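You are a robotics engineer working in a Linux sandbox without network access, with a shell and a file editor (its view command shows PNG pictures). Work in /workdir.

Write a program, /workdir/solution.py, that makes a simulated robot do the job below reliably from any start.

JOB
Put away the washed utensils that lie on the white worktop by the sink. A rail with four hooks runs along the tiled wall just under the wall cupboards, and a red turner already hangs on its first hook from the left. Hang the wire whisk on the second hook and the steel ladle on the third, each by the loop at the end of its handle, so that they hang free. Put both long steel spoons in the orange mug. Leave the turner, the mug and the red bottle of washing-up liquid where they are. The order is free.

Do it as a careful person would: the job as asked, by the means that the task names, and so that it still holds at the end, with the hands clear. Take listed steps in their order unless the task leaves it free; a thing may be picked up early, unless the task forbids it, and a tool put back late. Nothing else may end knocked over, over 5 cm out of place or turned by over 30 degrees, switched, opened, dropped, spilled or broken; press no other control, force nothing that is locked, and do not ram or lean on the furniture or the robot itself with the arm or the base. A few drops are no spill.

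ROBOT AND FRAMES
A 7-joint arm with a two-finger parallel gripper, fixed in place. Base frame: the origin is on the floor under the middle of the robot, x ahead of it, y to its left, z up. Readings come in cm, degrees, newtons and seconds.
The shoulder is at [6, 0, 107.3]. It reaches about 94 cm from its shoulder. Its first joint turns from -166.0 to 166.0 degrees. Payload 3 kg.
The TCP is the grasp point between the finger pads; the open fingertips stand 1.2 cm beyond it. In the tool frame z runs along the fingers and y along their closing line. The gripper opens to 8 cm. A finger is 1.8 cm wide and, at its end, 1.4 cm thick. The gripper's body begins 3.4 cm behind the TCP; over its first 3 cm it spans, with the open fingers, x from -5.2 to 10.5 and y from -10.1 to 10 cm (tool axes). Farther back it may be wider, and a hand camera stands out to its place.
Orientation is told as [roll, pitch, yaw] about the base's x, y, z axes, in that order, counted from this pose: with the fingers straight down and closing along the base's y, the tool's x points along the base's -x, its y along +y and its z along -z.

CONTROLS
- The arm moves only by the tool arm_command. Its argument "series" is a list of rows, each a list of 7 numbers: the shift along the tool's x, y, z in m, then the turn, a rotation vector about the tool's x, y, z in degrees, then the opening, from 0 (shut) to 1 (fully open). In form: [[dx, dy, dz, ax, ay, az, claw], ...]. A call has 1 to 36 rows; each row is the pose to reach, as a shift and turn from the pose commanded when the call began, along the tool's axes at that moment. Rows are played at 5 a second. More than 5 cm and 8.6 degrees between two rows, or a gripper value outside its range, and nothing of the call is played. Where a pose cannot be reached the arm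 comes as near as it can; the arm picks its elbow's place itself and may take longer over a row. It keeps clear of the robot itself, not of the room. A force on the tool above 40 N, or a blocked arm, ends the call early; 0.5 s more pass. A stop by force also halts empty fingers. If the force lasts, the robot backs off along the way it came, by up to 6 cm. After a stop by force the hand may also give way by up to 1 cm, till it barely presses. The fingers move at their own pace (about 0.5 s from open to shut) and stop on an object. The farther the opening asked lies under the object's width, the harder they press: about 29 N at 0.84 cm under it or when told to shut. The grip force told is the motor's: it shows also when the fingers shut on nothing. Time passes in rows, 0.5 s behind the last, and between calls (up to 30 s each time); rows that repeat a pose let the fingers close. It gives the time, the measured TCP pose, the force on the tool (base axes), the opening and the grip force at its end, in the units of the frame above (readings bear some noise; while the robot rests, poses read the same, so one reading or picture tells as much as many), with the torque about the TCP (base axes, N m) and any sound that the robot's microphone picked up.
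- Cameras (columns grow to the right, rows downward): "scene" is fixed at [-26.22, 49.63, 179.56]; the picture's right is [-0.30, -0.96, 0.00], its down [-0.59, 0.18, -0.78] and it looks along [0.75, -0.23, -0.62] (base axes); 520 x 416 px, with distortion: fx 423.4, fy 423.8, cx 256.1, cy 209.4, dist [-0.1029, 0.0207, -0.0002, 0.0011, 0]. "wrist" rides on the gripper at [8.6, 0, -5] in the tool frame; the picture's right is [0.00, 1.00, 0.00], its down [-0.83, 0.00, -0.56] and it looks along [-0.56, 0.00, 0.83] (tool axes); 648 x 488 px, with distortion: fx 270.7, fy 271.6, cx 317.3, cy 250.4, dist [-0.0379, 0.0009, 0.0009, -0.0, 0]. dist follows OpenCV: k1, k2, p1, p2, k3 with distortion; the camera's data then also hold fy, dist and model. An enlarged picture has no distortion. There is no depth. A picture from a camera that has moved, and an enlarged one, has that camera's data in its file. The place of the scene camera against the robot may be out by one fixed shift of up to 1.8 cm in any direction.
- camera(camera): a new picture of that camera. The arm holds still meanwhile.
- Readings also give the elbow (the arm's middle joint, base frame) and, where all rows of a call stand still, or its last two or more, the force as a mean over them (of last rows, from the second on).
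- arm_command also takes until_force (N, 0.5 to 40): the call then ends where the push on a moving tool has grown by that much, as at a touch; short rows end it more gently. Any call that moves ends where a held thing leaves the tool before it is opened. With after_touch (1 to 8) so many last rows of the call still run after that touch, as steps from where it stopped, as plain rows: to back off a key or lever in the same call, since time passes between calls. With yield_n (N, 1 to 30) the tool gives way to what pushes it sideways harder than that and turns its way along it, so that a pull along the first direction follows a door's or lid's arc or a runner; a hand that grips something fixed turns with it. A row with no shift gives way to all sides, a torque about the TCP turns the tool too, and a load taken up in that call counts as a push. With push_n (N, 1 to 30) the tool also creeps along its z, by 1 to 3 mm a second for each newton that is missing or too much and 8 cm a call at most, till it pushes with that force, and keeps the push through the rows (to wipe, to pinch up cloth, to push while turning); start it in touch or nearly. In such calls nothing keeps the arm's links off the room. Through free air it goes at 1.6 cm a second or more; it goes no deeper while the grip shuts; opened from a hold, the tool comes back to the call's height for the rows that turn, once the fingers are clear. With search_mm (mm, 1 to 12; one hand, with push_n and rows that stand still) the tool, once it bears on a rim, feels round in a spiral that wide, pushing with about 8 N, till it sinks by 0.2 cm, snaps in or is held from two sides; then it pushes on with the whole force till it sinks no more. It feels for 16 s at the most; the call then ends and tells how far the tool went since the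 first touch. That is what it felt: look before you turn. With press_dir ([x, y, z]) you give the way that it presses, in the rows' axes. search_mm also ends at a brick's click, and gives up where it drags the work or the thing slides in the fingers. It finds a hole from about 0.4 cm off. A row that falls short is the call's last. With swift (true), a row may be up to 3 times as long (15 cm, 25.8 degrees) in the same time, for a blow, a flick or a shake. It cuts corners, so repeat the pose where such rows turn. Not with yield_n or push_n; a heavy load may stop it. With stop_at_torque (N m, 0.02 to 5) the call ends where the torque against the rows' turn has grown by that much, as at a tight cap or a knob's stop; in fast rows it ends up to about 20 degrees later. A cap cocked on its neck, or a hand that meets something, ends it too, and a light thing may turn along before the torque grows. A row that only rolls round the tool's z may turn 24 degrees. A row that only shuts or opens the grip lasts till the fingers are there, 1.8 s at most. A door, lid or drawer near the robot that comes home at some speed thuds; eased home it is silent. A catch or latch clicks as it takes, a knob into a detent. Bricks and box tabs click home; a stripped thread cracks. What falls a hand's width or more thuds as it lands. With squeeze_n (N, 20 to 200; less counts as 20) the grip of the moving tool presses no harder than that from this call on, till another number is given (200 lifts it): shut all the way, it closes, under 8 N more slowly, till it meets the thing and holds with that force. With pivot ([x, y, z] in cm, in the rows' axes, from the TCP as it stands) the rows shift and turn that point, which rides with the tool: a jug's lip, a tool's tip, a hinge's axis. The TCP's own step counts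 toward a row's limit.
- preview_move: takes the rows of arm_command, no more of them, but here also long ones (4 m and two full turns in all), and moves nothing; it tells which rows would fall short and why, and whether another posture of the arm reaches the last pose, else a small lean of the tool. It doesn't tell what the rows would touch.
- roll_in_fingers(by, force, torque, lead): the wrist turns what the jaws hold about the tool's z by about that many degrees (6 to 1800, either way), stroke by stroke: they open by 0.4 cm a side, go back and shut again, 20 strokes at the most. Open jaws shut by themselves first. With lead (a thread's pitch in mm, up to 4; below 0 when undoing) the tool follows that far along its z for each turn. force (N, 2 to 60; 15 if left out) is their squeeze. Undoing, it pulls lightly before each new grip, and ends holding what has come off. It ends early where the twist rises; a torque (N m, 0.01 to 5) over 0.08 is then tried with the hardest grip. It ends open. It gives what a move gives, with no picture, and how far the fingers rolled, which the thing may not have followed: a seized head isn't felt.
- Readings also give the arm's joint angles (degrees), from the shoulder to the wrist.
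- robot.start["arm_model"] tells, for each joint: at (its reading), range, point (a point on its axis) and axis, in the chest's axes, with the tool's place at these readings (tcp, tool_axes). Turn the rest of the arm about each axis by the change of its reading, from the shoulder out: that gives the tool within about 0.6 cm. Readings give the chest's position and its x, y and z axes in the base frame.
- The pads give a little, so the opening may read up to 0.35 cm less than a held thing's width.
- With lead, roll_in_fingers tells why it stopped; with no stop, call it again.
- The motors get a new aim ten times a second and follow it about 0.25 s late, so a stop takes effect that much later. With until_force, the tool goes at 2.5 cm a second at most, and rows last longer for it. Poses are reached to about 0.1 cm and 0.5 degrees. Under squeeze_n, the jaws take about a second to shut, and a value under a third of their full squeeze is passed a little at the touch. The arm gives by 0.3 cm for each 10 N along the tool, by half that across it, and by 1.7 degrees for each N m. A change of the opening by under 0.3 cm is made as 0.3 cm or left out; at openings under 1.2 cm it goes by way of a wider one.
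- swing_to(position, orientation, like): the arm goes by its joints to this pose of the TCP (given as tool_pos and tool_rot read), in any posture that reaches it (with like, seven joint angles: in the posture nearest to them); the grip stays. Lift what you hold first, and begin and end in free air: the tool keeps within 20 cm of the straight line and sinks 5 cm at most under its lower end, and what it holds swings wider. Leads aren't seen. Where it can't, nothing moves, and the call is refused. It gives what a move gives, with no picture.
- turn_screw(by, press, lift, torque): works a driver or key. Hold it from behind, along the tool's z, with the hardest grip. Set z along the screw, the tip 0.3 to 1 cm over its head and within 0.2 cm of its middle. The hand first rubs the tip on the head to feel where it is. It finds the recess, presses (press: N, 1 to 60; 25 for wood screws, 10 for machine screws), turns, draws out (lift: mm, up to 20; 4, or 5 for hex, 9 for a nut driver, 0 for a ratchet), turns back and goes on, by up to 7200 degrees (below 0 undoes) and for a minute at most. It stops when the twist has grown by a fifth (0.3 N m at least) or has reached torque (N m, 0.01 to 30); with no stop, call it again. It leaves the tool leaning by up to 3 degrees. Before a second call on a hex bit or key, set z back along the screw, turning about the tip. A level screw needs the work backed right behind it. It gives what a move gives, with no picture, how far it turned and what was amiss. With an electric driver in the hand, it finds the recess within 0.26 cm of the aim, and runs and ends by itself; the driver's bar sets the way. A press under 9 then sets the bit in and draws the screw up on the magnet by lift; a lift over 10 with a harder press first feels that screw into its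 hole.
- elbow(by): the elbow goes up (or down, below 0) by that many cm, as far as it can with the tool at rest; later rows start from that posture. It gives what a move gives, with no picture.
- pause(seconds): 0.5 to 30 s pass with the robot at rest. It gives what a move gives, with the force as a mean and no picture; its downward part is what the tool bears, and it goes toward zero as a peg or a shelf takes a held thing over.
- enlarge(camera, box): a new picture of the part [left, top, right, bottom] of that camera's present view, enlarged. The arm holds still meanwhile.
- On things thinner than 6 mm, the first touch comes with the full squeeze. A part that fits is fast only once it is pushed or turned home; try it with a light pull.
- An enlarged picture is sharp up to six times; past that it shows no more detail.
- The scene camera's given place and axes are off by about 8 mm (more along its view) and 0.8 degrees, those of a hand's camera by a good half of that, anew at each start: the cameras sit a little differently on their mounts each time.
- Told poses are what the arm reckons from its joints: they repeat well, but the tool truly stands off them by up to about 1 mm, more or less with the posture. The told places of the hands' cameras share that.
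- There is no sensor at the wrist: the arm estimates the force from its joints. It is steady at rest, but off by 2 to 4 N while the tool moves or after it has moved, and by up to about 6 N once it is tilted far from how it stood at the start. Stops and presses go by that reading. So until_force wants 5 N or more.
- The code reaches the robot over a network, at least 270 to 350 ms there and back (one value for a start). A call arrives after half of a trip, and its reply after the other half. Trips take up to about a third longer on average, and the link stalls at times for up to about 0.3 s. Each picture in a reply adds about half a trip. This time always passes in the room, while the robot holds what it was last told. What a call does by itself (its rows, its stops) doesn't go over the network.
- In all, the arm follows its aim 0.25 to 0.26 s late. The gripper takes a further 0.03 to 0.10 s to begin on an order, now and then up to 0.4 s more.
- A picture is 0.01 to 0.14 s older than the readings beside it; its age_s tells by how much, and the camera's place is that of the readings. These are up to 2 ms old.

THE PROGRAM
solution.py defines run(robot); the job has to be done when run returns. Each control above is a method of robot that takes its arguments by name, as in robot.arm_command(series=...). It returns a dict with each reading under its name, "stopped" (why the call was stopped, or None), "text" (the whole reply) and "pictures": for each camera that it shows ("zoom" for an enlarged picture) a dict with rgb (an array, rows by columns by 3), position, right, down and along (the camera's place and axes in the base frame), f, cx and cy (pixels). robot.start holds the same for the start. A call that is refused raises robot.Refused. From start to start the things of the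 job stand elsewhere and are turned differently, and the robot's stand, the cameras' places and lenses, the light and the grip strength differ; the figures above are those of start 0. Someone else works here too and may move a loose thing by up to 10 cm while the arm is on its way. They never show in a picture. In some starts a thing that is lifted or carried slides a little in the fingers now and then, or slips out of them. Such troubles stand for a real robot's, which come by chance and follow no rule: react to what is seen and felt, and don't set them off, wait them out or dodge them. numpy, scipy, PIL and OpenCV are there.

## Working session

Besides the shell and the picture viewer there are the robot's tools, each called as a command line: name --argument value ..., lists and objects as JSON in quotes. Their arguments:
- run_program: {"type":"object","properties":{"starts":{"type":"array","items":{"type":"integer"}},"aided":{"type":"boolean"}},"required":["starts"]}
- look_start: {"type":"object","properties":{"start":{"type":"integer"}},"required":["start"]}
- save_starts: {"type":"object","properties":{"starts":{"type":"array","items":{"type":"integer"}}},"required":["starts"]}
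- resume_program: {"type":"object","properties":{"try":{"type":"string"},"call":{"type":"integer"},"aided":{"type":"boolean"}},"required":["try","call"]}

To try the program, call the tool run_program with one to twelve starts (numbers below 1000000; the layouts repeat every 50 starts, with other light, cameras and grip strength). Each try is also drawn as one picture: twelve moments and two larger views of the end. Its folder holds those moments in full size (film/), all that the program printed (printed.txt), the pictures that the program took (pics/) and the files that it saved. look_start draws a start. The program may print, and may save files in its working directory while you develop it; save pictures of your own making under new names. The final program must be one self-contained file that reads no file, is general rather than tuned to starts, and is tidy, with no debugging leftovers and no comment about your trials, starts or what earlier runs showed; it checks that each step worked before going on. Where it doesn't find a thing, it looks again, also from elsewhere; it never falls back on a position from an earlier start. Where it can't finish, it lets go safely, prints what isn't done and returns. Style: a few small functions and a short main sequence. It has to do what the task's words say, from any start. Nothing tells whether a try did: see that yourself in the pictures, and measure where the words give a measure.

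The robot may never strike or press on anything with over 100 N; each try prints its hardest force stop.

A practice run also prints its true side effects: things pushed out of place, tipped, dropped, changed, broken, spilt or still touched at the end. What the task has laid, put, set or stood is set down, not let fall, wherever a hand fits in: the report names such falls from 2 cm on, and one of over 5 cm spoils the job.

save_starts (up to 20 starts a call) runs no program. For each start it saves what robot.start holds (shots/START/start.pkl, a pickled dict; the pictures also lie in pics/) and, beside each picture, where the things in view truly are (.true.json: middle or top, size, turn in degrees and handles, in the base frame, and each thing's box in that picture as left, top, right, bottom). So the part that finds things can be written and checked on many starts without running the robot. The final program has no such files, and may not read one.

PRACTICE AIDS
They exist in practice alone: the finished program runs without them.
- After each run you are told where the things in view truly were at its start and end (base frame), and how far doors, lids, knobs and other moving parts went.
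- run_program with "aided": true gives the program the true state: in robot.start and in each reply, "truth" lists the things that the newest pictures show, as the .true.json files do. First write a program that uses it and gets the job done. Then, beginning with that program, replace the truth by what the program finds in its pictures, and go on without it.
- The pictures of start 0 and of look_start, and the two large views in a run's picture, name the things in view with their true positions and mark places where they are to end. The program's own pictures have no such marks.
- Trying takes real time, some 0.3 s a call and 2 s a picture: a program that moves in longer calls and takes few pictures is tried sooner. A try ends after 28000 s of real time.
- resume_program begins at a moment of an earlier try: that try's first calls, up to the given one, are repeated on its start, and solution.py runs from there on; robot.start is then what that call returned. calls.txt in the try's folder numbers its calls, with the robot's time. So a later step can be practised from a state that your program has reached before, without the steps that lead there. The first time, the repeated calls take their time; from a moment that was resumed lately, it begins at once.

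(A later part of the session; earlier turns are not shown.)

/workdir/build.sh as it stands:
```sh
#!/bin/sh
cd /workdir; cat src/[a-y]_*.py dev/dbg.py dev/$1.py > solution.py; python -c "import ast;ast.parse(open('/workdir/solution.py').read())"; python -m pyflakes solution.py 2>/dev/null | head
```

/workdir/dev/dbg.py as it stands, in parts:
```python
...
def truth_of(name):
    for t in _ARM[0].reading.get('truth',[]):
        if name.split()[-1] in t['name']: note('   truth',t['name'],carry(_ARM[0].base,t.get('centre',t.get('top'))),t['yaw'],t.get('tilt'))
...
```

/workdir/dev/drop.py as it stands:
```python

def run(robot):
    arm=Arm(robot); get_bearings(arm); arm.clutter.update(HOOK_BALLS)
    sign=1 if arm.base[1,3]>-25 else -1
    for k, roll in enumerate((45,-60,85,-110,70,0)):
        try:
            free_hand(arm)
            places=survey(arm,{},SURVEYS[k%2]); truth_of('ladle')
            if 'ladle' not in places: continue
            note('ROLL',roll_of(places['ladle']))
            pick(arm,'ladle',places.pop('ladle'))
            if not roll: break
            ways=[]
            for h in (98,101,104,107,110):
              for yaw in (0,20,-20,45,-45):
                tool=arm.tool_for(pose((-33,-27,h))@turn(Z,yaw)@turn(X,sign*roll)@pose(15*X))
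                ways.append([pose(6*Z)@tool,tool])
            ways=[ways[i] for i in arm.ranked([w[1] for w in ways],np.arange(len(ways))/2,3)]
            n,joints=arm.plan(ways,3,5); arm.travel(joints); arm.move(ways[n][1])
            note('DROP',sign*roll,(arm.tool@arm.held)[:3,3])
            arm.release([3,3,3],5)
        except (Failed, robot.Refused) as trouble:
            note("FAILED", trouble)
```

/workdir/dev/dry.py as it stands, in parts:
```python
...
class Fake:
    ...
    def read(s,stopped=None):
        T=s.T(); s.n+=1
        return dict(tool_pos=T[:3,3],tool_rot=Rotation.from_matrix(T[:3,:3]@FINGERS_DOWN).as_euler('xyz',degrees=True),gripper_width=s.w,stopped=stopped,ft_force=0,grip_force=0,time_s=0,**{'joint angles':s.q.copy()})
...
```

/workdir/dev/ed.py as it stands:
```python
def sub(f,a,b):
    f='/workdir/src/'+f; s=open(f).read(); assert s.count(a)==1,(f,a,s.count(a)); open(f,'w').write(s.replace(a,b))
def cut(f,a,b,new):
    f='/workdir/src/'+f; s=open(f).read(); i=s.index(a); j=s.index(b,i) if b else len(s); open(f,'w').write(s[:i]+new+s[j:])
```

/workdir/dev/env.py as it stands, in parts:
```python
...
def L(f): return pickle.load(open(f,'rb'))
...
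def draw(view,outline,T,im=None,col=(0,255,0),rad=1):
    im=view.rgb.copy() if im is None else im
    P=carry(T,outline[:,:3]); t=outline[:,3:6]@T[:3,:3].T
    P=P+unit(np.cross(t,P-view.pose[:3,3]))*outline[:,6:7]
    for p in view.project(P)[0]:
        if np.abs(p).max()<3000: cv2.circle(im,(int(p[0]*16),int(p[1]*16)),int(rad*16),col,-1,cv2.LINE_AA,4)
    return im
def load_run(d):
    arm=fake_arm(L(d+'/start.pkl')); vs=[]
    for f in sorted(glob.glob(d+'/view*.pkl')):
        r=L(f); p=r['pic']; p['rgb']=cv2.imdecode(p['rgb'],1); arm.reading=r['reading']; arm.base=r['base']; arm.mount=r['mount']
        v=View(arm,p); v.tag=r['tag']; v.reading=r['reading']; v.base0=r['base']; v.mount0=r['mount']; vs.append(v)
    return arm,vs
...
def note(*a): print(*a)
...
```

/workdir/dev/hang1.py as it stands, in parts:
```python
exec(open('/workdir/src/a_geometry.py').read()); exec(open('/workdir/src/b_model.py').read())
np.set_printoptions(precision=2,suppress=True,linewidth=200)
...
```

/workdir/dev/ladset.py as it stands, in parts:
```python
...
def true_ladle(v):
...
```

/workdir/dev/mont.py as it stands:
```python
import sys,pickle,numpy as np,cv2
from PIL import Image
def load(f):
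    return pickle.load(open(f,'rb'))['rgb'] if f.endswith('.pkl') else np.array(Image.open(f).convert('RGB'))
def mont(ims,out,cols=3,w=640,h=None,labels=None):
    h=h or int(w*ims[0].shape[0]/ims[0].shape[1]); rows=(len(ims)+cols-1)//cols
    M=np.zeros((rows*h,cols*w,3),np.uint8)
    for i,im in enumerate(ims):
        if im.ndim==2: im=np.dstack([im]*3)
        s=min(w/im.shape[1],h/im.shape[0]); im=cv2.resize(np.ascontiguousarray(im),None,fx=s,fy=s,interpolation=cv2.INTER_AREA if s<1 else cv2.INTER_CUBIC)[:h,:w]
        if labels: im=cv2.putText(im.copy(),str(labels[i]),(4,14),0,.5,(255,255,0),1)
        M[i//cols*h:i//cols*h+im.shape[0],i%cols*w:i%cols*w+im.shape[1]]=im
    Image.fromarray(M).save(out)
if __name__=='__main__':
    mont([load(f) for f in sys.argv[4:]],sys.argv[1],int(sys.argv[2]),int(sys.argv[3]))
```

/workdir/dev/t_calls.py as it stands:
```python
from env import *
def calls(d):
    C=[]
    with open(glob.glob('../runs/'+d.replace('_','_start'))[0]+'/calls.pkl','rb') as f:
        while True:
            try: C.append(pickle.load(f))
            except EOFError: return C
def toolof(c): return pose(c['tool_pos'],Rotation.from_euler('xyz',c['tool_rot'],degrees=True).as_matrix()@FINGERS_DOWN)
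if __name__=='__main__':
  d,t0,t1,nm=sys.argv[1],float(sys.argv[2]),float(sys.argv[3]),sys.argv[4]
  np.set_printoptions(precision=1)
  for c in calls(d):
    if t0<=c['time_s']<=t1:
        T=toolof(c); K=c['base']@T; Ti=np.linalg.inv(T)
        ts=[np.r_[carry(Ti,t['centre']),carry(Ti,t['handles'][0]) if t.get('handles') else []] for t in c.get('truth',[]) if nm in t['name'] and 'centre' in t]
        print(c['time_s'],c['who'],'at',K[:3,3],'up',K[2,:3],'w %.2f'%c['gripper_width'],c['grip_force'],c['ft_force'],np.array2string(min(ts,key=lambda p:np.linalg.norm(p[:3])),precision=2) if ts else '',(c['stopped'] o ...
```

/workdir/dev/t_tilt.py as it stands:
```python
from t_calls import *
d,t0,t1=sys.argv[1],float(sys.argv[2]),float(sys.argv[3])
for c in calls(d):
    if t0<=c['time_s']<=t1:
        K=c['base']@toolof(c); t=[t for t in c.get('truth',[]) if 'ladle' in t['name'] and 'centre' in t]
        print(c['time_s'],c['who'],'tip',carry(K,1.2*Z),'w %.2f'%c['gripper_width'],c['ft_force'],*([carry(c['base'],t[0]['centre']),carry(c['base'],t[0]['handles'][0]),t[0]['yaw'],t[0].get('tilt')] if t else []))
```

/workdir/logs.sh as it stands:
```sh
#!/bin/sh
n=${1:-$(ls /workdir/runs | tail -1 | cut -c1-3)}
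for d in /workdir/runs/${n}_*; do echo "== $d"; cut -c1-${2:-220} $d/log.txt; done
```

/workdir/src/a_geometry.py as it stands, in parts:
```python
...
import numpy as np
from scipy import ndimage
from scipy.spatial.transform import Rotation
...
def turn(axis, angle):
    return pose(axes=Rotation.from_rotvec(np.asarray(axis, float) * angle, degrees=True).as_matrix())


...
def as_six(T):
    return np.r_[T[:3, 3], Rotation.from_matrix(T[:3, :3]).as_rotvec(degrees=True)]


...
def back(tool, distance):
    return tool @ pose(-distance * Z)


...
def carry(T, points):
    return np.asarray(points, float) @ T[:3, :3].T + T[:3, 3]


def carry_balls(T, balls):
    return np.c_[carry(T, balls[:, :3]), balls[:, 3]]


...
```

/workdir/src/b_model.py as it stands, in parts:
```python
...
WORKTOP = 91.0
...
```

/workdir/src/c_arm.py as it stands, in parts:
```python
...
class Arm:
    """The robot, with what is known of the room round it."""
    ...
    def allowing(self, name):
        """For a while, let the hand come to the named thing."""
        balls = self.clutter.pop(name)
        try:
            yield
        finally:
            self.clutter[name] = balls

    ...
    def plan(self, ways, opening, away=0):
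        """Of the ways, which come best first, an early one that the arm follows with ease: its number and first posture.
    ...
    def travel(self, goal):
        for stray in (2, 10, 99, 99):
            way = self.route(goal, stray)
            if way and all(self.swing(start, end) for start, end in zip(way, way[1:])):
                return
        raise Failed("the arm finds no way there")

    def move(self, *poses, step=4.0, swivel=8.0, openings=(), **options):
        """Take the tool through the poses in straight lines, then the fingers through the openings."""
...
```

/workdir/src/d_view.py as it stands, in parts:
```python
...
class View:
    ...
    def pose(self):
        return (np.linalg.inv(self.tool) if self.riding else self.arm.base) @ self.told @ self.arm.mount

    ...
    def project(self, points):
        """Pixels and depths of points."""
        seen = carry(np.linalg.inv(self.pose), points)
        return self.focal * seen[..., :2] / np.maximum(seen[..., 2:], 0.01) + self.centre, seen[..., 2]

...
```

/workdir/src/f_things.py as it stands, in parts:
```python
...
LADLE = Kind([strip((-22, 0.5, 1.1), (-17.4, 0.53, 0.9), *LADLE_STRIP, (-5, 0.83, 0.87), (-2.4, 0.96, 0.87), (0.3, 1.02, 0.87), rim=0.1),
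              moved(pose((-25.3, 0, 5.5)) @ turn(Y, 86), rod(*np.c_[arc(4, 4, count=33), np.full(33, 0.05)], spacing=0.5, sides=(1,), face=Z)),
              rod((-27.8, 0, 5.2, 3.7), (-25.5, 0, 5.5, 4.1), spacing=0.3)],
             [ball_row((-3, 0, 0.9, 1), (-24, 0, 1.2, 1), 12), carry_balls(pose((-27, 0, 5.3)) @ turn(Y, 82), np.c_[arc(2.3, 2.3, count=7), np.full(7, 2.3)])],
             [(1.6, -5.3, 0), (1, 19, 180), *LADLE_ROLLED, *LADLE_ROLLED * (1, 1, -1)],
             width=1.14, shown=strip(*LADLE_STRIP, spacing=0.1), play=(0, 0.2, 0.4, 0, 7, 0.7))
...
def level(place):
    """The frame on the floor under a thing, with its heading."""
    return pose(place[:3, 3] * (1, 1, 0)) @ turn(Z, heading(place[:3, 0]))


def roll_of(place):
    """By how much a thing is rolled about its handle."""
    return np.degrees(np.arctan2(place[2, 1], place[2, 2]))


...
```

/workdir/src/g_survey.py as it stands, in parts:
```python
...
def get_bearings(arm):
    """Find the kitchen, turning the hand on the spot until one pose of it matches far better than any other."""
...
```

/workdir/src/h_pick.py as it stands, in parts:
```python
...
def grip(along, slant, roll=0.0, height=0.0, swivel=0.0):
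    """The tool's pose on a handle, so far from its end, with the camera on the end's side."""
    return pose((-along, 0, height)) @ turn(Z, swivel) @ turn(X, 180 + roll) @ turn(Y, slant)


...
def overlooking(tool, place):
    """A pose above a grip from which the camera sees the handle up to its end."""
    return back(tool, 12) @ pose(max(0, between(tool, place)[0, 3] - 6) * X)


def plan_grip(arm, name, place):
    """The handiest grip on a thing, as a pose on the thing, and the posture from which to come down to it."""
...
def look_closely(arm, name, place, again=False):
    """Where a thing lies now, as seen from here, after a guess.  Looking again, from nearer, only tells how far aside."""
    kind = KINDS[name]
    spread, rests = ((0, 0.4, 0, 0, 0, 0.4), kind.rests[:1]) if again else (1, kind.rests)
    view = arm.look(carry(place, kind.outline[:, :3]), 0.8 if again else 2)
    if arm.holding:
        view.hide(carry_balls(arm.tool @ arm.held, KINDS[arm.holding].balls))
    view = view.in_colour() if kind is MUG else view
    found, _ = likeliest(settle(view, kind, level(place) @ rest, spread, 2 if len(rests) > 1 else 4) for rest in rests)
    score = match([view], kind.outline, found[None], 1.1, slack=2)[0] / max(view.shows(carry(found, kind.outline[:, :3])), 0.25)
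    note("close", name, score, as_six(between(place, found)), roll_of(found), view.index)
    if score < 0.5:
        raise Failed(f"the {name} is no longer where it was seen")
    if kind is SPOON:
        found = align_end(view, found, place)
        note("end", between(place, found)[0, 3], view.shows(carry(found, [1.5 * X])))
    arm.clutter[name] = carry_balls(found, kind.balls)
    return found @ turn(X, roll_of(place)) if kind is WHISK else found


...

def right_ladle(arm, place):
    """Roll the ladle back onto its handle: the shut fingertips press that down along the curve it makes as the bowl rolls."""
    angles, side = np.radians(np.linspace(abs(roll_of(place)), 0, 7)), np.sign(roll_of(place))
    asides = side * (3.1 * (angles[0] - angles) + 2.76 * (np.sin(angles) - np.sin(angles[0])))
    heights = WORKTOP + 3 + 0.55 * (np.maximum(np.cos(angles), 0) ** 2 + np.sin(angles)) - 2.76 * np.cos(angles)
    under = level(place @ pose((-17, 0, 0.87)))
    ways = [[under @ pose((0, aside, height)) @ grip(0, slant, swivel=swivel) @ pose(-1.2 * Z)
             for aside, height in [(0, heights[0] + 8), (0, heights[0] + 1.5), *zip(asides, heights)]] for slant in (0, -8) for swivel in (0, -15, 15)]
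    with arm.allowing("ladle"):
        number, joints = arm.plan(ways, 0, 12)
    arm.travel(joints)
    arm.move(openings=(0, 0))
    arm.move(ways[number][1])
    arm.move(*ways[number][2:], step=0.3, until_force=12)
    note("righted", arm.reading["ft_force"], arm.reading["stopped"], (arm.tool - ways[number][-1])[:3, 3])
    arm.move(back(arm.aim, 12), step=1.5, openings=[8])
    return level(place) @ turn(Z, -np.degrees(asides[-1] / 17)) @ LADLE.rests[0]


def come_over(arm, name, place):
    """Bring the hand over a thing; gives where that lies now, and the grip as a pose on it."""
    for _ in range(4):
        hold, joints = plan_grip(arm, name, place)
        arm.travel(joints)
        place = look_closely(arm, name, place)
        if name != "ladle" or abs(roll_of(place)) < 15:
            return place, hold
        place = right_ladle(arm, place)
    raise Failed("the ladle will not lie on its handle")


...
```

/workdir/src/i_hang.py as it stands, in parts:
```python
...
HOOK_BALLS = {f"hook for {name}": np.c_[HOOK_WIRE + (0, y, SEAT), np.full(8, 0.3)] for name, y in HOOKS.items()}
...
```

View /workdir/v/a.png

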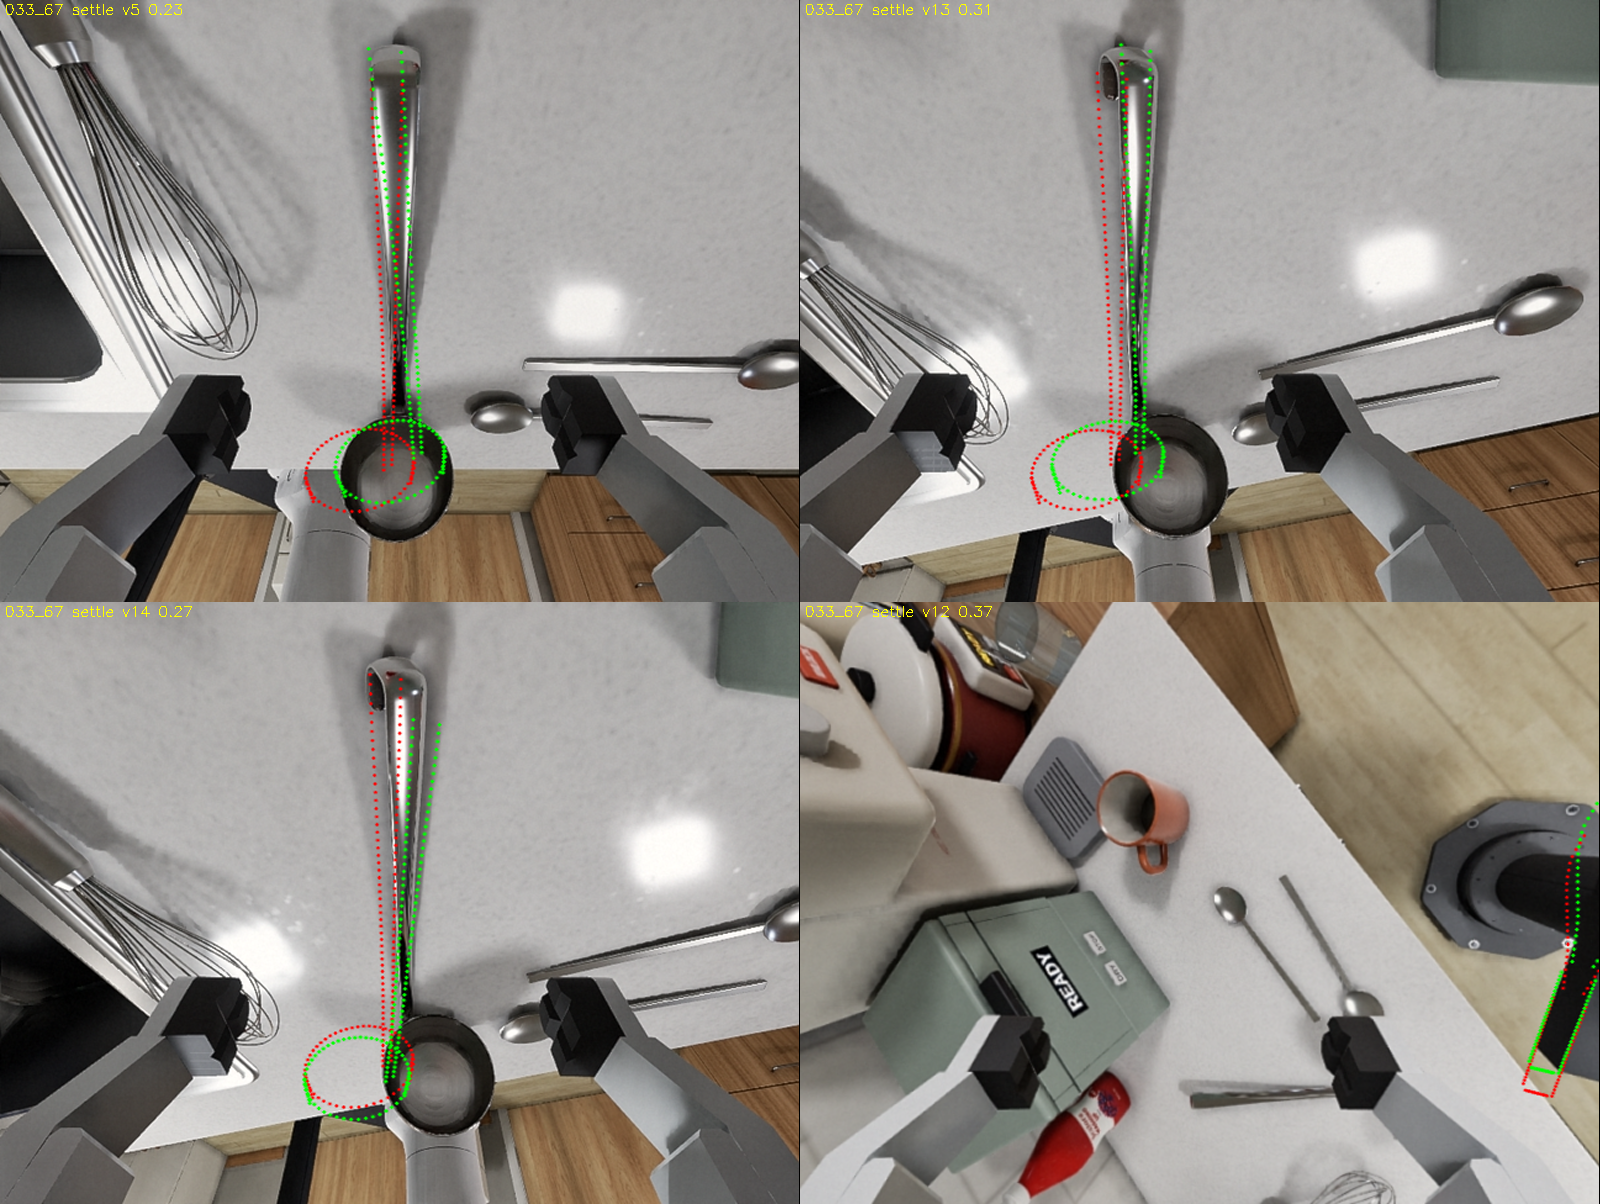

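```bash
cd /workdir; grep -n "" runs/033_start67/calls.txt | awk '$2>118 && $2<162' | head -40; cat dev/ex9.py | head -30; cat dev/ladset.py | head -30
```

```text
64:64 119.3 s swing_to
65:65 119.7 s camera
66:66 151.5 s swing_to
67:67 153.2 s swing_to
68:68 154.6 s swing_to
69:69 156.0 s swing_to
70:70 157.3 s swing_to
71:71 158.7 s swing_to
72:72 159.0 s enlarge
def run(robot):
    import traceback
    arm=Arm(robot); get_bearings(arm); arm.clutter.update(HOOK_BALLS); places=survey(arm,KINDS)
    for name in ('ladle','whisk'):
      hook=find_hook(arm,name); truth_of('hook')
      for attempt in range(3):
        try:
            held=pick(arm,name,places[name])
        except Failed as e:
            note('FAILED',e); arm.move(openings=[KINDS[name].opening]*2); arm.load=NO_BALLS; arm.move(pose(10*Z)@arm.aim,openings=[8]); places.update(survey(arm,[name])); continue
        try: hang(arm,name,held,hook)
        except Failed: note(traceback.format_exc()); return
        arm.face(carry(hook,(0,0,-10)),[carry(hook,(-b,-8,-8)) for b in (26,30,35)]); arm.look(); arm.look(carry(hook,HOOK_WIRE),2); truth_of(name)
        break
"""true ladle poses for survey sets"""
from env import *
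def true_ladle(v):
    t=[t for t in v.reading.get('truth',[]) if 'ladle' in t['name'] and 'centre' in t]
    if not t: return None
    t=t[0]; C,H=carry(v.base0,t['centre']),carry(v.base0,t['handles'][0]); yaw=t['yaw']+heading(v.base0[:3,0])+180
    if C[2]<92 or C[2]>97: return None
    side=-np.sign(turn(Z,yaw)[:3,1]@(C-H)); rho=side*t['tilt']
    p=np.interp(abs(rho),(0,30,54,78,89),(0,.3,1.8,4.8,5.8))
    R=turn(Z,yaw)@turn(Y,p)@turn(X,rho)@turn(Y,-5.3)
    o=(C-carry(R,(-14.35,0,4.02))+H-carry(R,(-9,0,.88)))/2
    return pose(o)@R
def sets(d):
    arm,vs=load_run(d); out=[]; cur=[]
    for i,v in enumerate(vs+[None]):
        if v is not None and v.tag=='survey': v.i=i; cur.append(v)
        elif cur:
            nxt=v if v is not None else cur[-1]
            T=[true_ladle(types.SimpleNamespace(reading=u.reading,base0=nxt.base0)) for u in cur]; T=[t for t in T if t is not None]
            out.append((cur,nxt.base0,nxt.mount0,T[-1] if T else None)); cur=[]
    return arm,vs,out
if __name__=='__main__':
    ims=[];lab=[]
    for r,ks in (('032_start54',(1,2,6)),('032_start56',(2,))):
        arm,vs,S=sets('../runs/'+r)
        for k in ks:
            views,arm.base,arm.mount,T=S[k]; print(r,k,as_six(T),roll_of(T))
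            for v in views[:4]:
                p=v.project(carry(T,[(-15,0,2)]))[0][0].astype(int); p=np.clip(p,(120,90),(528,398))
                im=cv2.resize(v.rgb,None,fx=2,fy=2,interpolation=cv2.INTER_CUBIC)
```

```bash
cd /workdir/dev; python - <<'EOF'
from env import *
r=L('../runs/033_start67/view013.pkl')
open('press.py','w').write('''
def tilt(arm):
    return [(t.get('tilt'),carry(arm.base,t['handles'][0])) for t in arm.reading.get('truth',[]) if 'ladle' in t['name'] and 'centre' in t]
def run(robot):
    arm=Arm(robot); arm.base=np.array(%r); arm.mount=np.array(%r); arm.clutter.update(HOOK_BALLS)
    place=pose((-18.94,-31.13,0))@turn(Z,-20.77)@LADLE.rests[2]; arm.clutter['ladle']=carry_balls(place,LADLE.balls)
    hold,joints=plan_grip(arm,'ladle',place); arm.travel(joints)
    def look(place):
        arm.move(overlooking(level(place)@LADLE.rests[0]@hold,place),openings=[8,8])
        return look_closely(arm,'ladle',place)
    for along,aside,down in ((17,.55,.4),(9,.95,.4),(2,1.4,.4),(17,.25,.4),(13,.7,.4),(17,.9,.4),(9,.6,.4),(5,1.2,.4)):
        place=look(place)
        if abs(roll_of(place))<15:
            side=1 if place[1,3]<-30 else -1
            T=lambda y,h: level(place)@pose((-24.5,side*y,WORKTOP+h))@grip(0,20)@pose(-1.2*Z)
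            arm.move(T(-7.5,14),openings=[0,0]); arm.move(T(-7.5,6.5)); arm.move(T(-4,6.5),step=.3,until_force=10); arm.move(T(-7.5,6.5),T(-7.5,14))
            note('nudged',tilt(arm)); place=look(place)
            if abs(roll_of(place))<15: continue
        side=np.sign(roll_of(place)); under=level(place@pose((-along,0,.87)))
        top=carry(place,(-along,side*np.interp(along,(0,9,17),(1,.69,.55)),.97))[2]; end=carry(LADLE.rests[0],(-along,0,.97))[2]
        T=lambda y,h: under@pose((0,side*y,h))@grip(0,-4)@pose(-1.2*Z)
        arm.move(T(0,top+6),openings=[0,0]); arm.move(T(0,top+.6))
        for s in (0,.5,1):
            arm.move(T(aside*s,end+(top-end)*(1-s*s)),step=.15,until_force=12); note(along,aside,s,tilt(arm),arm.reading['ft_force'],bool(arm.reading['stopped']),carry(arm.tool,1.2*Z)[2]-end)
        arm.move(T(aside,end-down),step=.1,until_force=12); note('down',tilt(arm),arm.reading['ft_force'],bool(arm.reading['stopped']),carry(arm.tool,1.2*Z)[2]-end)
        arm.move(pose(1*Z)@arm.aim,step=.15); arm.move(pose(6*Z)@arm.aim); note('AFTER',tilt(arm))
'''%(r['base'].tolist(),r['mount'].tolist()))
EOF
cd ..; ./build.sh press
```

```text
(no output)
```

resume_program --try "033_start67" --call 65 --aided true

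```text
start 67: the program ran to its end; ended at 275 s after 76 calls; force stops 0; side effects: none; picture: runs/034_start67/film.png
truly, at the start (base frame, cm): long spoon middle [55.8, 7.8, 91.2], turned -135.0 degrees; mug middle [71.7, -6.5, 95.6], turned 106.0 degrees; whisk middle [45.3, 43.6, 93.7], turned -124.0 degrees; second utensil rail hook top [54.1, 68.2, 142.5], turned -45.0 degrees; ladle middle [45.3, 25.5, 95.4], turned -135.0 degrees; third utensil rail hook top [61.2, 61.2, 142.5], turned -45.0 degrees; long spoon middle [48.8, 5.9, 91.2], turned 39.0 degrees
truly, at the end (base frame, cm): long spoon middle [55.8, 7.8, 91.2], turned -135.0 degrees; mug middle [71.7, -6.5, 95.6], turned 106.0 degrees; whisk middle [45.3, 43.6, 93.7], turned -124.0 degrees; second utensil rail hook top [54.1, 68.2, 142.5], turned -45.0 degrees; ladle middle [50.1, 26.9, 95.4], turned -152.0 degrees; third utensil rail hook top [61.2, 61.2, 142.5], turned -45.0 degrees; long spoon middle [48.8, 5.9, 91.2], turned 39.0 degrees; washing-up liquid middle [78.5, 38.9, 102.2], turned -45.0 degrees; food waste dryer start key middle [74.5, 13.0, 98.0], slid to -0.0 (shut 0.0, open 0.2); food waste dryer middle [84.1, 19.1, 101.0], turned -45.0 degrees; food waste dryer stop key middle [78.0, 9.4, 98.0], slid to -0.0 (shut 0.0, open 0.2); waste dryer lid middle [84.0, 18.9, 113.8], turned to -0.0 degrees (shut 0.0, open 95.0)
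truly, parts that move: tap spout turns from 0 (shut) to 60 (open) degrees: 0 at the start, 0 to 0 on the way, 0 at the end; waste dryer lid turns from 0 (shut) to 95 (open) degrees: -0 at the start, -0 to -0 on the way, -0 at the end; food waste dryer start key slides from 0 (shut) to 2 (open) mm: -0 at the start, -0 to -0 on the way, -0 at the end; purifier temperature dial turns from 0 (shut) to 120 (open) degrees: -0 at the start, -0 to -0 on the way, -0 at the end; food waste dryer stop key slides from 0 (shut) to 2 (open) mm: -0 at the start, -0 to -0 on the way, -0 at the end; purifier half cup key slides from 0 (shut) to 2 (open) mm: -0 at the start, -0 to -0 on the way, -0 at the end; purifier full cup key slides from 0 (shut) to 2 (open) mm: -0 at the start, -0 to -0 on the way, -0 at the end; hot water unlock key slides from 0 (shut) to 2 (open) mm: -0 at the start, -0 to -0 on the way, -0 at the end
```

```bash
cd /workdir; ./logs.sh "" 190; tail -5 runs/034*/printed.txt
```

```text
== /workdir/runs/034_start67
[130/281] close ladle 0.98 [ 0.24 -0.33  0.17  0.04  0.26  0.44] 30.00 0
[139/298] 17 0.55 0 [(32, array([-27.23, -28.85,  92.7 ]))] [0.9, -0.8, 4.1] False 0.48
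[140/300] 17 0.55 0.50 [(32, array([-27.23, -28.85,  92.7 ]))] [1.1, -1.4, 3.3] False 0.36
[141/304] 17 0.55 1 [(19, array([-27.09, -28.43,  92.7 ]))] [1.1, -1.2, 3.9] False 0.13
[143/310] down [(13, array([-27.09, -28.29,  92.7 ]))] [-0.4, 0.2, 10.9] False 0.06
[147/322] AFTER [(32, array([-27.23, -28.85,  92.7 ]))]
[149/329] close ladle 1.00 [ 0.08 -0.01  0.   -0.   -0.03 -0.04] 30.00 1
[156/345] 9 0.95 0 [(32, array([-27.23, -28.85,  92.7 ]))] [-1.2, 1.9, 3.5] False 0.40
[158/351] 9 0.95 0.50 [(19, array([-27.09, -28.43,  92.7 ]))] [0.6, 1.1, 3.6] False 0.32
[160/356] 9 0.95 1 [(8, array([-27.02, -28.08,  92.7 ]))] [0.2, 0.0, 10.1] False 0.28
[162/361] down [(6, array([-26.88, -28.08,  92.7 ]))] [-3.2, -1.2, 17.7] False 0.24
[165/371] AFTER [(4, array([-26.88, -27.93,  92.7 ]))]
[167/378] close ladle 0.81 [ -0.04   0.95  -0.55 -29.68  -0.03   3.81] 0.00 2
[179/398] nudged [(4, array([-26.88, -27.93,  92.7 ]))]
[181/406] close ladle 0.81 [-0.01 -0.04  0.   -0.01  0.   -0.16] 0.00 3
[185/416] close ladle 0.79 [-0.01  0.02  0.    0.01 -0.    0.09] 0.00 4
[197/437] nudged [(4, array([-26.88, -27.93,  92.7 ]))]
[200/446] close ladle 0.77 [-0.05 -0.    0.    0.01 -0.    0.15] 0.00 5
[204/457] close ladle 0.62 [  0.52  -0.77  -0.1  -53.97   3.62   2.03] -54.00 6
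[212/472] 13 0.70 0 [(4, array([-26.88, -27.93,  92.7 ]))] [0.5, 0.5, 1.9] False 0.97
[214/476] 13 0.70 0.50 [(4, array([-26.88, -27.93,  92.7 ]))] [0.6, 0.8, 1.6] False 0.77
[216/481] 13 0.70 1 [(4, array([-26.74, -28.07,  92.7 ]))] [-1.1, 0.3, 7.2] False 0.19
[217/486] down [(4, array([-26.74, -28.07,  92.7 ]))] [-2.8, 0.4, 14.7] False 0.17
[221/496] AFTER [(4, array([-26.88, -28.08,  92.7 ]))]
[223/504] close ladle 0.83 [-0.36  0.36  0.59 53.96 -3.54 -2.19] 0.00 7
[235/529] nudged [(4, array([-26.88, -28.08,  92.7 ]))]
[237/539] close ladle 0.81 [-0.14 -0.01  0.01 -0.01 -0.   -0.07] 0.00 8
[242/551] close ladle 0.81 [ 0.09  0.03 -0.01 -0.01 -0.   -0.1 ] 0.00 9
[253/573] nudged [(4, array([-26.88, -28.08,  92.7 ]))]
[256/583] close ladle 0.80 [-0.08 -0.01  0.01  0.02  0.    0.17] 0.00 10
[260/593] close ladle 0.82 [ 0.15 -0.01 -0.01 -0.01 -0.   -0.15] 0.00 11
[271/614] nudged [(4, array([-26.88, -28.08,  92.7 ]))]
[274/622] close ladle 0.81 [-0.2  -0.19  0.02 -0.03  0.   -0.3 ] 0.00 12
```

```bash
cd /workdir/dev; cat > /tmp/e8.py <<'EOF'
from ed import *
cut('h_pick.py','def right_ladle','def come_over','''def right_ladle(arm, place):
    """Roll the ladle back onto its handle: the shut fingertips press on the upper edge of that and draw it aside."""
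    side = np.sign(roll_of(place))
    stages = sorted((rest for rest in LADLE.rests if 0 <= side * roll_of(rest) < side * roll_of(place) + 1), key=lambda rest: -side * roll_of(rest))
    ridge = (-9, side * 0.69, 0.97)
    heights = np.array([carry(rest, ridge)[2] for rest in stages])
    asides = integrate.cumulative_trapezoid(WORKTOP - heights, np.radians([roll_of(rest) for rest in stages]), initial=0)
    path = [(0, heights[0] + 8), (0, heights[0] + 1), *zip(asides, heights), (asides[-1] + 0.1 * side, heights[-1] - 0.2)]
    ways = [[level(place @ pose(ridge)) @ pose((0, aside - 0.3 * side, height)) @ grip(0, -4, swivel=swivel) @ pose(-1.2 * Z) for aside, height in path]
            for swivel in (0, -15, 15, -30, 30)]
    with arm.allowing("ladle"):
        number, joints = arm.plan(ways, 0, 12)
    arm.travel(joints)
    arm.move(openings=(0, 0))
    arm.move(ways[number][1])
    arm.move(*ways[number][2:], step=0.15, until_force=16)
    note("righted", arm.reading["ft_force"], arm.reading["stopped"], (arm.tool - ways[number][-1])[:3, 3])
    arm.move(pose(Z) @ arm.aim, step=0.2)
    arm.move(back(arm.aim, 11), openings=[8])
    return level(place) @ pose(0.6 * asides[-1] * Y) @ LADLE.rests[0]


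''')
sub('h_pick.py','spread, 2 if len(rests) > 1 else 4) for','spread) for')
sub('a_geometry.py','from scipy import ndimage','from scipy import integrate, ndimage')
EOF
PYTHONPATH=. python /tmp/e8.py; python - <<'EOF'
from env import *
r=L('../runs/033_start67/view013.pkl')
s=open('drop.py').read().replace("get_bearings(arm); ","arm.base=np.array(%r); arm.mount=np.array(%r); "%(r['base'].tolist(),r['mount'].tolist())).replace("(45,-60,85,-110,70,0)","(-45,75,-90,115,-65,0)").replace("sign=1 if arm.base[1,3]>-25 else -1","sign=1")
s=s.replace("def run(robot):","""_rl=right_ladle
def right_ladle(arm,place):
    p=_rl(arm,place); truth_of('ladle'); return p
def run(robot):""")
open('drop2.py','w').write(s)
for k in range(len(LADLE.rests)):
    place=LADLE.rests[k]; side=np.sign(roll_of(place))
    stages = sorted((rest for rest in LADLE.rests if 0 <= side * roll_of(rest) < side * roll_of(place) + 1), key=lambda rest: -side * roll_of(rest))
    heights = np.array([carry(rest, (-9, side * 0.69, 0.97))[2] for rest in stages])
    print(round(roll_of(place)),heights-91,integrate.cumulative_trapezoid(WORKTOP - heights, np.radians([roll_of(rest) for rest in stages]), initial=0))
EOF
cd ..; ./build.sh drop2
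```

```text
0 [1.73 3.01 1.76 1.92 2.09 2.71 3.1  1.76 1.92 2.09 2.71 3.1 ] [ 0.   -7.46 -1.21 -1.98 -3.02 -4.32 -6.09  1.54  2.31  3.36  4.66  6.43]
180 [3.01 3.43 3.32 2.77 2.47 2.11 1.73] [0.   1.69 3.75 5.39 6.77 7.73 8.73]
30 [2.11 1.73] [0.   1.01]
54 [2.47 2.11 1.73] [0.   0.96 1.97]
84 [2.77 2.47 2.11 1.73] [0.   1.37 2.33 3.34]
115 [3.32 2.77 2.47 2.11 1.73] [0.   1.65 3.02 3.98 4.99]
150 [3.43 3.32 2.77 2.47 2.11 1.73] [0.   2.06 3.71 5.08 6.04 7.05]
-30 [2.11 1.73] [ 0.   -1.01]
-54 [2.47 2.11 1.73] [ 0.   -0.96 -1.97]
-84 [2.77 2.47 2.11 1.73] [ 0.   -1.37 -2.33 -3.34]
-115 [3.32 2.77 2.47 2.11 1.73] [ 0.   -1.65 -3.02 -3.98 -4.99]
-150 [3.43 3.32 2.77 2.47 2.11 1.73] [ 0.   -2.06 -3.71 -5.08 -6.04 -7.05]
```

resume_program --try "033_start67" --call 65 --aided true

```text
start 67: the program ran to its end; ended at 614 s after 225 calls; force stops 1, the hardest at 67 N; side effects: none; picture: runs/035_start67/film.png
truly, at the start (base frame, cm): long spoon middle [55.8, 7.8, 91.2], turned -135.0 degrees; mug middle [71.7, -6.5, 95.6], turned 106.0 degrees; whisk middle [45.3, 43.6, 93.7], turned -124.0 degrees; second utensil rail hook top [54.1, 68.2, 142.5], turned -45.0 degrees; ladle middle [45.3, 25.5, 95.4], turned -135.0 degrees; third utensil rail hook top [61.2, 61.2, 142.5], turned -45.0 degrees; long spoon middle [48.8, 5.9, 91.2], turned 39.0 degrees
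truly, at the end (base frame, cm): long spoon middle [55.8, 7.8, 91.2], turned -135.0 degrees; mug middle [71.7, -6.5, 95.6], turned 106.0 degrees; whisk middle [45.3, 43.6, 93.7], turned -124.0 degrees; second utensil rail hook top [54.1, 68.2, 142.5], turned -45.0 degrees; ladle middle [44.4, 31.9, 94.3], turned -87.0 degrees; third utensil rail hook top [61.2, 61.2, 142.5], turned -45.0 degrees; long spoon middle [48.8, 5.9, 91.2], turned 39.0 degrees; purifier temperature dial middle [80.5, -10.7, 122.5], turned to -0.0 degrees (shut 0.0, open 120.0); purifier half cup key middle [86.7, -15.8, 125.0], slid to -0.0 (shut 0.0, open 0.2); purifier full cup key middle [86.7, -15.8, 122.0], slid to -0.0 (shut 0.0, open 0.2); hot water unlock key middle [86.7, -15.8, 119.0], slid to -0.0 (shut 0.0, open 0.2); food waste dryer stop key middle [78.0, 9.4, 98.0], slid to -0.0 (shut 0.0, open 0.2); food waste dryer start key middle [74.5, 13.0, 98.0], slid to -0.0 (shut 0.0, open 0.2)
truly, parts that move: purifier temperature dial turns from 0 (shut) to 120 (open) degrees: -0 at the start, -0 to -0 on the way, -0 at the end; purifier half cup key slides from 0 (shut) to 2 (open) mm: -0 at the start, -0 to -0 on the way, -0 at the end; purifier full cup key slides from 0 (shut) to 2 (open) mm: -0 at the start, -0 to -0 on the way, -0 at the end; hot water unlock key slides from 0 (shut) to 2 (open) mm: -0 at the start, -0 to -0 on the way, -0 at the end; food waste dryer start key slides from 0 (shut) to 2 (open) mm: -0 at the start, -0 to -0 on the way, -0 at the end; waste dryer lid turns from 0 (shut) to 95 (open) degrees: -0 at the start, -0 to -0 on the way, -0 at the end; food waste dryer stop key slides from 0 (shut) to 2 (open) mm: -0 at the start, -0 to -0 on the way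, -0 at the end; tap spout turns from 0 (shut) to 60 (open) degrees: 0 at the start, 0 to 0 on the way, 0 at the end
```

```bash
cd /workdir; ./logs.sh "" 190 | grep -v "spot mug\|spot first\|spot second\|spot whisk\|kitchen"; tail -5 runs/035*/printed.txt
```

```text
== /workdir/runs/035_start67
[137/49] spot ladle 0.55 [-19.18 -31.06] -20.80
[137/64] spot ladle 0.61 [-18.76 -31.29] -20.39
[137/67]    truth ladle [-32.98 -28.29  95.  ] -152.00 32
[137/67] ROLL 30.00
[172/128] close ladle 0.92 [ 0.16 -0.21  0.11  0.01  0.05  0.08] 30.00 4
[185/153] righted [-2.8, -0.2, 9.9] None [0.05 0.03 0.48]
[189/161]    truth ladle [-32.14 -26.02  95.4 ] -152.00 1
[190/169] close ladle 0.82 [-0.09  0.55  0.01  0.31  0.    3.35] 0.00 5
[196/181] close ladle 0.93 [-0.   -0.12  0.   -0.03 -0.   -0.3 ] 0.00 6
[201/191] down [-0.05  0.01  0.02  0.11 -0.   -0.13] [0.3, 0.2, 1.3] None
[203/196] grip 1.18 42.00
[204/201]    TRUE in hand pick [ 2.63 -0.12 -2.74  8.   -0.09  0.37] 
[206/210] held ladle 1.28 [-0.   -0.2   0.2   0.   -0.55  0.09] 1.18 7
[215/237] DROP -45 [-18.96 -21.84  98.02]
[216/242]    TRUE in hand run [ 3.06 -4.41  1.16  8.49 -4.11  4.09] [ 0.43 -4.29  3.9   0.49 -4.02  3.72]
[242/312] spot ladle 0.71 [-18.55 -22.29] 20.06
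[242/324]    truth ladle [-33.01 -23.83  94.7 ] -120.00 45
[242/324] ROLL -54.00
[277/391] close ladle 0.71 [-0.03  0.13  0.26 23.82  0.09 -4.61] -30.00 13
[292/425] righted [-2.7, -1.2, 12.7] None [0.01 0.01 0.43]
[296/436]    truth ladle [-32.23 -26.73  95.4 ] -118.00 0
[299/449] close ladle 0.79 [ 0.1  -0.22 -0.01 -0.03  0.   -0.33] 0.00 14
[305/463] close ladle 0.82 [-0.   -0.05  0.   -0.01 -0.   -0.11] 0.00 15
[310/473] down [-0.   -0.04 -0.03 -0.1  -0.1  -0.02] [-1.3, 2.1, 3.1] None
[312/478] grip 1.16 42.10
[313/484]    TRUE in hand pick [ 3.16 -0.21 -2.97  8.69 -0.13 -0.04] 
[315/494] held ladle 1.20 [-0.    0.02  0.08  0.   -1.98  0.25] 1.16 16
[315/494] FAILED the arm can't get there
[318/501] lay down ladle [-12.  -26.   92.6   0.   -5.3   0. ]
[362/614] spot ladle 0.51 [-12.01 -26.47] -0.20
[362/628] spot ladle 0.51 [-12.01 -26.48] -0.23
[362/632]    truth ladle [-26.4  -25.71  95.4 ] -135.00 0
[362/632] ROLL 0.00
[415/738] close ladle 0.96 [-0.07 -1.42  0.01 -0.42 -0.   -4.5 ] 0.00 21
[423/751] close ladle 0.69 [-0.    0.21  0.    0.09 -0.    0.93] 0.00 22
[428/760] down [ 0.   -0.01  0.02  0.1   0.3  -0.11] [1.9, 0.2, 2.1] None
[429/764] grip 1.16 42.30
[431/770]    TRUE in hand pick [ 3.21 -0.23 -2.89  8.72 -0.13 -0.1 ] 
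[433/780] held ladle 1.36 [-0.   -0.05 -0.09 -0.   -2.51  0.57] 1.16 23
[446/828] DROP -90 [-22.41 -16.34 103.95]
[447/833]    TRUE in hand run [ 2.07 -1.18 -3.18  5.58  3.79 -1.72] [-1.13 -0.96 -0.29 -3.14  3.92 -1.62]
[482/924] spot ladle 0.49 [-20.23 -11.15] 52.87
[482/947] spot ladle 0.48 [-20.15 -11.31] 52.32
[482/952]    truth ladle [-31.9  -19.52  94.3 ] -87.00 125
[482/952] ROLL -115.00
[528/1046] close ladle 0.87 [-0.49 -0.06  0.61 30.68 -0.84 -6.91] -84.00 29
[539/1068] STOP right_ladle stopped in row 2: the force on the tool passed its limit at 67 N (the readings are from af [-0.3, -0.5, 2.5] [107.1  22.  -68.2 120.9  20.6  54.4 108.2]
[539/1068] FAILED the arm stopped: stopped in row 2: the force on the tool passed its limit at 67 N (the readings are from after the stop); the commanded pose is now the measured one
[560/1129] spot ladle 0.37 [-42.32 -54.  ] -92.83
[560/1145] spot ladle 0.37 [-20.83 -10.22] 52.89
[560/1149]    truth ladle [-32.45 -18.85  94.3 ] -87.00 125
[613/1265] spot ladle 0.42 [-41.44 -55.39] -89.94
[613/1283] spot ladle 0.37 [-21.26 -10.33] 53.13
[613/1283]    truth ladle [-32.55 -18.96  94.3 ] -87.00 125
```

```bash
cd /workdir/dev; python t_tilt.py 035_67 445 545 | cut -c1-170 | awk 'NR<6 || NR>24'; cat > t_r125.py <<'EOF'
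from ladset import *
arm,vs=load_run('../runs/035_start67')
ims=[]
for i in (29,25,26,30,31,13):
    v=vs[i]; arm.base,arm.mount=v.base0,v.mount0
    T=true_ladle(v)
    if T is None: continue
    print(i,as_six(T),roll_of(T),'pitch',-np.degrees(np.arcsin(T[2,0])))
    im=draw(v,LADLE.outline,T); p=v.project(carry(T,[(-15,0,2)]))[0][0].astype(int)
    if v.tag=='survey':
        p=np.clip(p,(160,120),(488,368)); im=im[p[1]-120:p[1]+120,p[0]-160:p[0]+160]
    ims.append(im)
mont(ims,'/workdir/v/a.png',3,640,480)
EOF
python t_r125.py
```

```text
445.9 run tip [-34.98 -28.61 103.95] w 1.16 [-1.1, -2.1, 4.5] [-35.18 -23.35 103.7 ] [-29.18 -21.98 103.9 ] -98.0 90
447.3 run tip [-34.97 -28.63 103.96] w 2.96 [-0.9, -0.5, 4.8] [-36.17 -23.93 102.8 ] [-32.57 -22.85 107.8 ] -85.0 118
449.0 run tip [-38.13 -24.78 103.97] w 2.94 [0.3, -1.8, 5.0] [-31.81 -19.66  94.3 ] [-26.45 -16.8   95.5 ] -86.0 123
450.3 free_hand tip [-38.13 -24.78 103.99] w 2.94 [-0.3, -1.3, 4.3] [-31.88 -19.59  94.3 ] [-26.52 -16.73  95.5 ] -87.0 125
451.5 free_hand tip [-38.13 -24.78 103.99] w 4.14 [0.0, -1.5, 4.4] [-31.88 -19.59  94.3 ] [-26.52 -16.73  95.5 ] -87.0 125
482.4 survey tip [-49.77 -48.04 125.04] w 7.94 [-1.4, 0.0, 3.0] [-31.88 -19.59  94.3 ] [-26.52 -16.73  95.5 ] -87.0 125
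514.1 come_over tip [-48.02 -48.06 122.1 ] w 7.94 [1.0, 0.8, 3.5] [-31.9  -19.52  94.3 ] [-26.54 -16.68  95.5 ] -87.0 125
515.5 come_over tip [-46.19 -47.85 118.95] w 7.94 [-0.1, 1.0, 2.4] [-31.9  -19.52  94.3 ] [-26.54 -16.68  95.5 ] -87.0 125
517.1 come_over tip [-42.56 -46.66 112.95] w 7.94 [0.3, -0.3, 3.0] [-31.9  -19.52  94.3 ] [-26.54 -16.68  95.5 ] -87.0 125
519.4 come_over tip [-39.64 -45.09 108.2 ] w 7.94 [-0.8, -0.2, 2.8] [-31.9  -19.52  94.3 ] [-26.54 -16.68  95.5 ] -87.0 125
520.7 come_over tip [-38.35 -44.3  106.69] w 7.94 [-0.3, 1.7, 1.4] [-31.9  -19.52  94.3 ] [-26.54 -16.68  95.5 ] -87.0 125
522.0 come_over tip [-37.01 -43.59 106.03] w 7.94 [-1.0, 1.5, 2.7] [-31.9  -19.52  94.3 ] [-26.54 -16.68  95.5 ] -87.0 125
523.6 come_over tip [-33.05 -37.23 104.44] w 7.94 [-0.9, 0.7, 1.5] [-31.9  -19.52  94.3 ] [-26.54 -16.68  95.5 ] -87.0 125
525.1 come_over tip [-29.87 -30.55 103.53] w 7.94 [-0.3, 1.5, 0.8] [-31.9  -19.52  94.3 ] [-26.54 -16.68  95.5 ] -87.0 125
526.6 come_over tip [-27.38 -23.41 103.25] w 7.94 [1.1, 0.5, 1.1] [-31.9  -19.52  94.3 ] [-26.54 -16.68  95.5 ] -87.0 125
528.1 come_over tip [-25.61 -15.57 103.61] w 7.94 [0.6, 1.4, 2.9] [-31.9  -19.52  94.3 ] [-26.54 -16.68  95.5 ] -87.0 125
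534.5 right_ladle tip [-25.68 -16.68 102.62] w 7.94 [0.0, 1.1, 2.4] [-31.9  -19.52  94.3 ] [-26.54 -16.68  95.5 ] -87.0 125
535.7 right_ladle tip [-27.12 -17.88 101.8 ] w 7.94 [1.2, -0.8, 1.1] [-31.9  -19.52  94.3 ] [-26.54 -16.68  95.5 ] -87.0 125
537.4 right_ladle tip [-27.11 -17.87 101.81] w 0.00 [1.1, -0.8, 0.9] [-31.9  -19.52  94.3 ] [-26.54 -16.68  95.5 ] -87.0 125
538.8 right_ladle tip [-26.95 -18.01  96.57] w 0.00 [-0.3, -0.5, 2.5] [-32.11 -19.31  94.3 ] [-26.82 -16.4   95.4 ] -86.0 122
540.0 free_hand tip [-26.96 -18.    96.57] w 0.00 [0.0, -0.8, 3.3] [-32.19 -19.24  94.3 ] [-26.82 -16.4   95.4 ] -86.0 122
541.3 free_hand tip [-26.93 -17.98  96.61] w 1.20 [0.2, -1.0, 5.6] [-32.61 -18.96  94.3 ] [-27.17 -16.04  95.5 ] -87.0 124
543.5 free_hand tip [-26.64 -17.37 105.46] w 1.20 [-0.1, 0.5, 2.0] [-32.68 -18.89  94.3 ] [-27.24 -15.97  95.5 ] -87.0 125
29 [ -20.47  -10.     94.48 -117.68  -52.28   38.91] -124.44076396421083 pitch 8.820222152862554
25 [ -20.47  -10.04   94.48 -117.64  -52.42   38.98] -124.44076396421083 pitch 8.820222152862556
26 [ -20.47  -10.04   94.48 -117.64  -52.42   38.98] -124.44076396421083 pitch 8.820222152862556
30 [ -21.22   -9.33   94.48 -117.68  -52.28   38.91] -124.44076396421083 pitch 8.820222152862554
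31 [ -21.22   -9.33   94.48 -117.68  -52.28   38.91] -124.44076396421083 pitch 8.820222152862554
13 [-18.41 -21.86  92.53 -44.21  -9.75  16.85] -45.04166768950133 pitch -2.510140141493777
```

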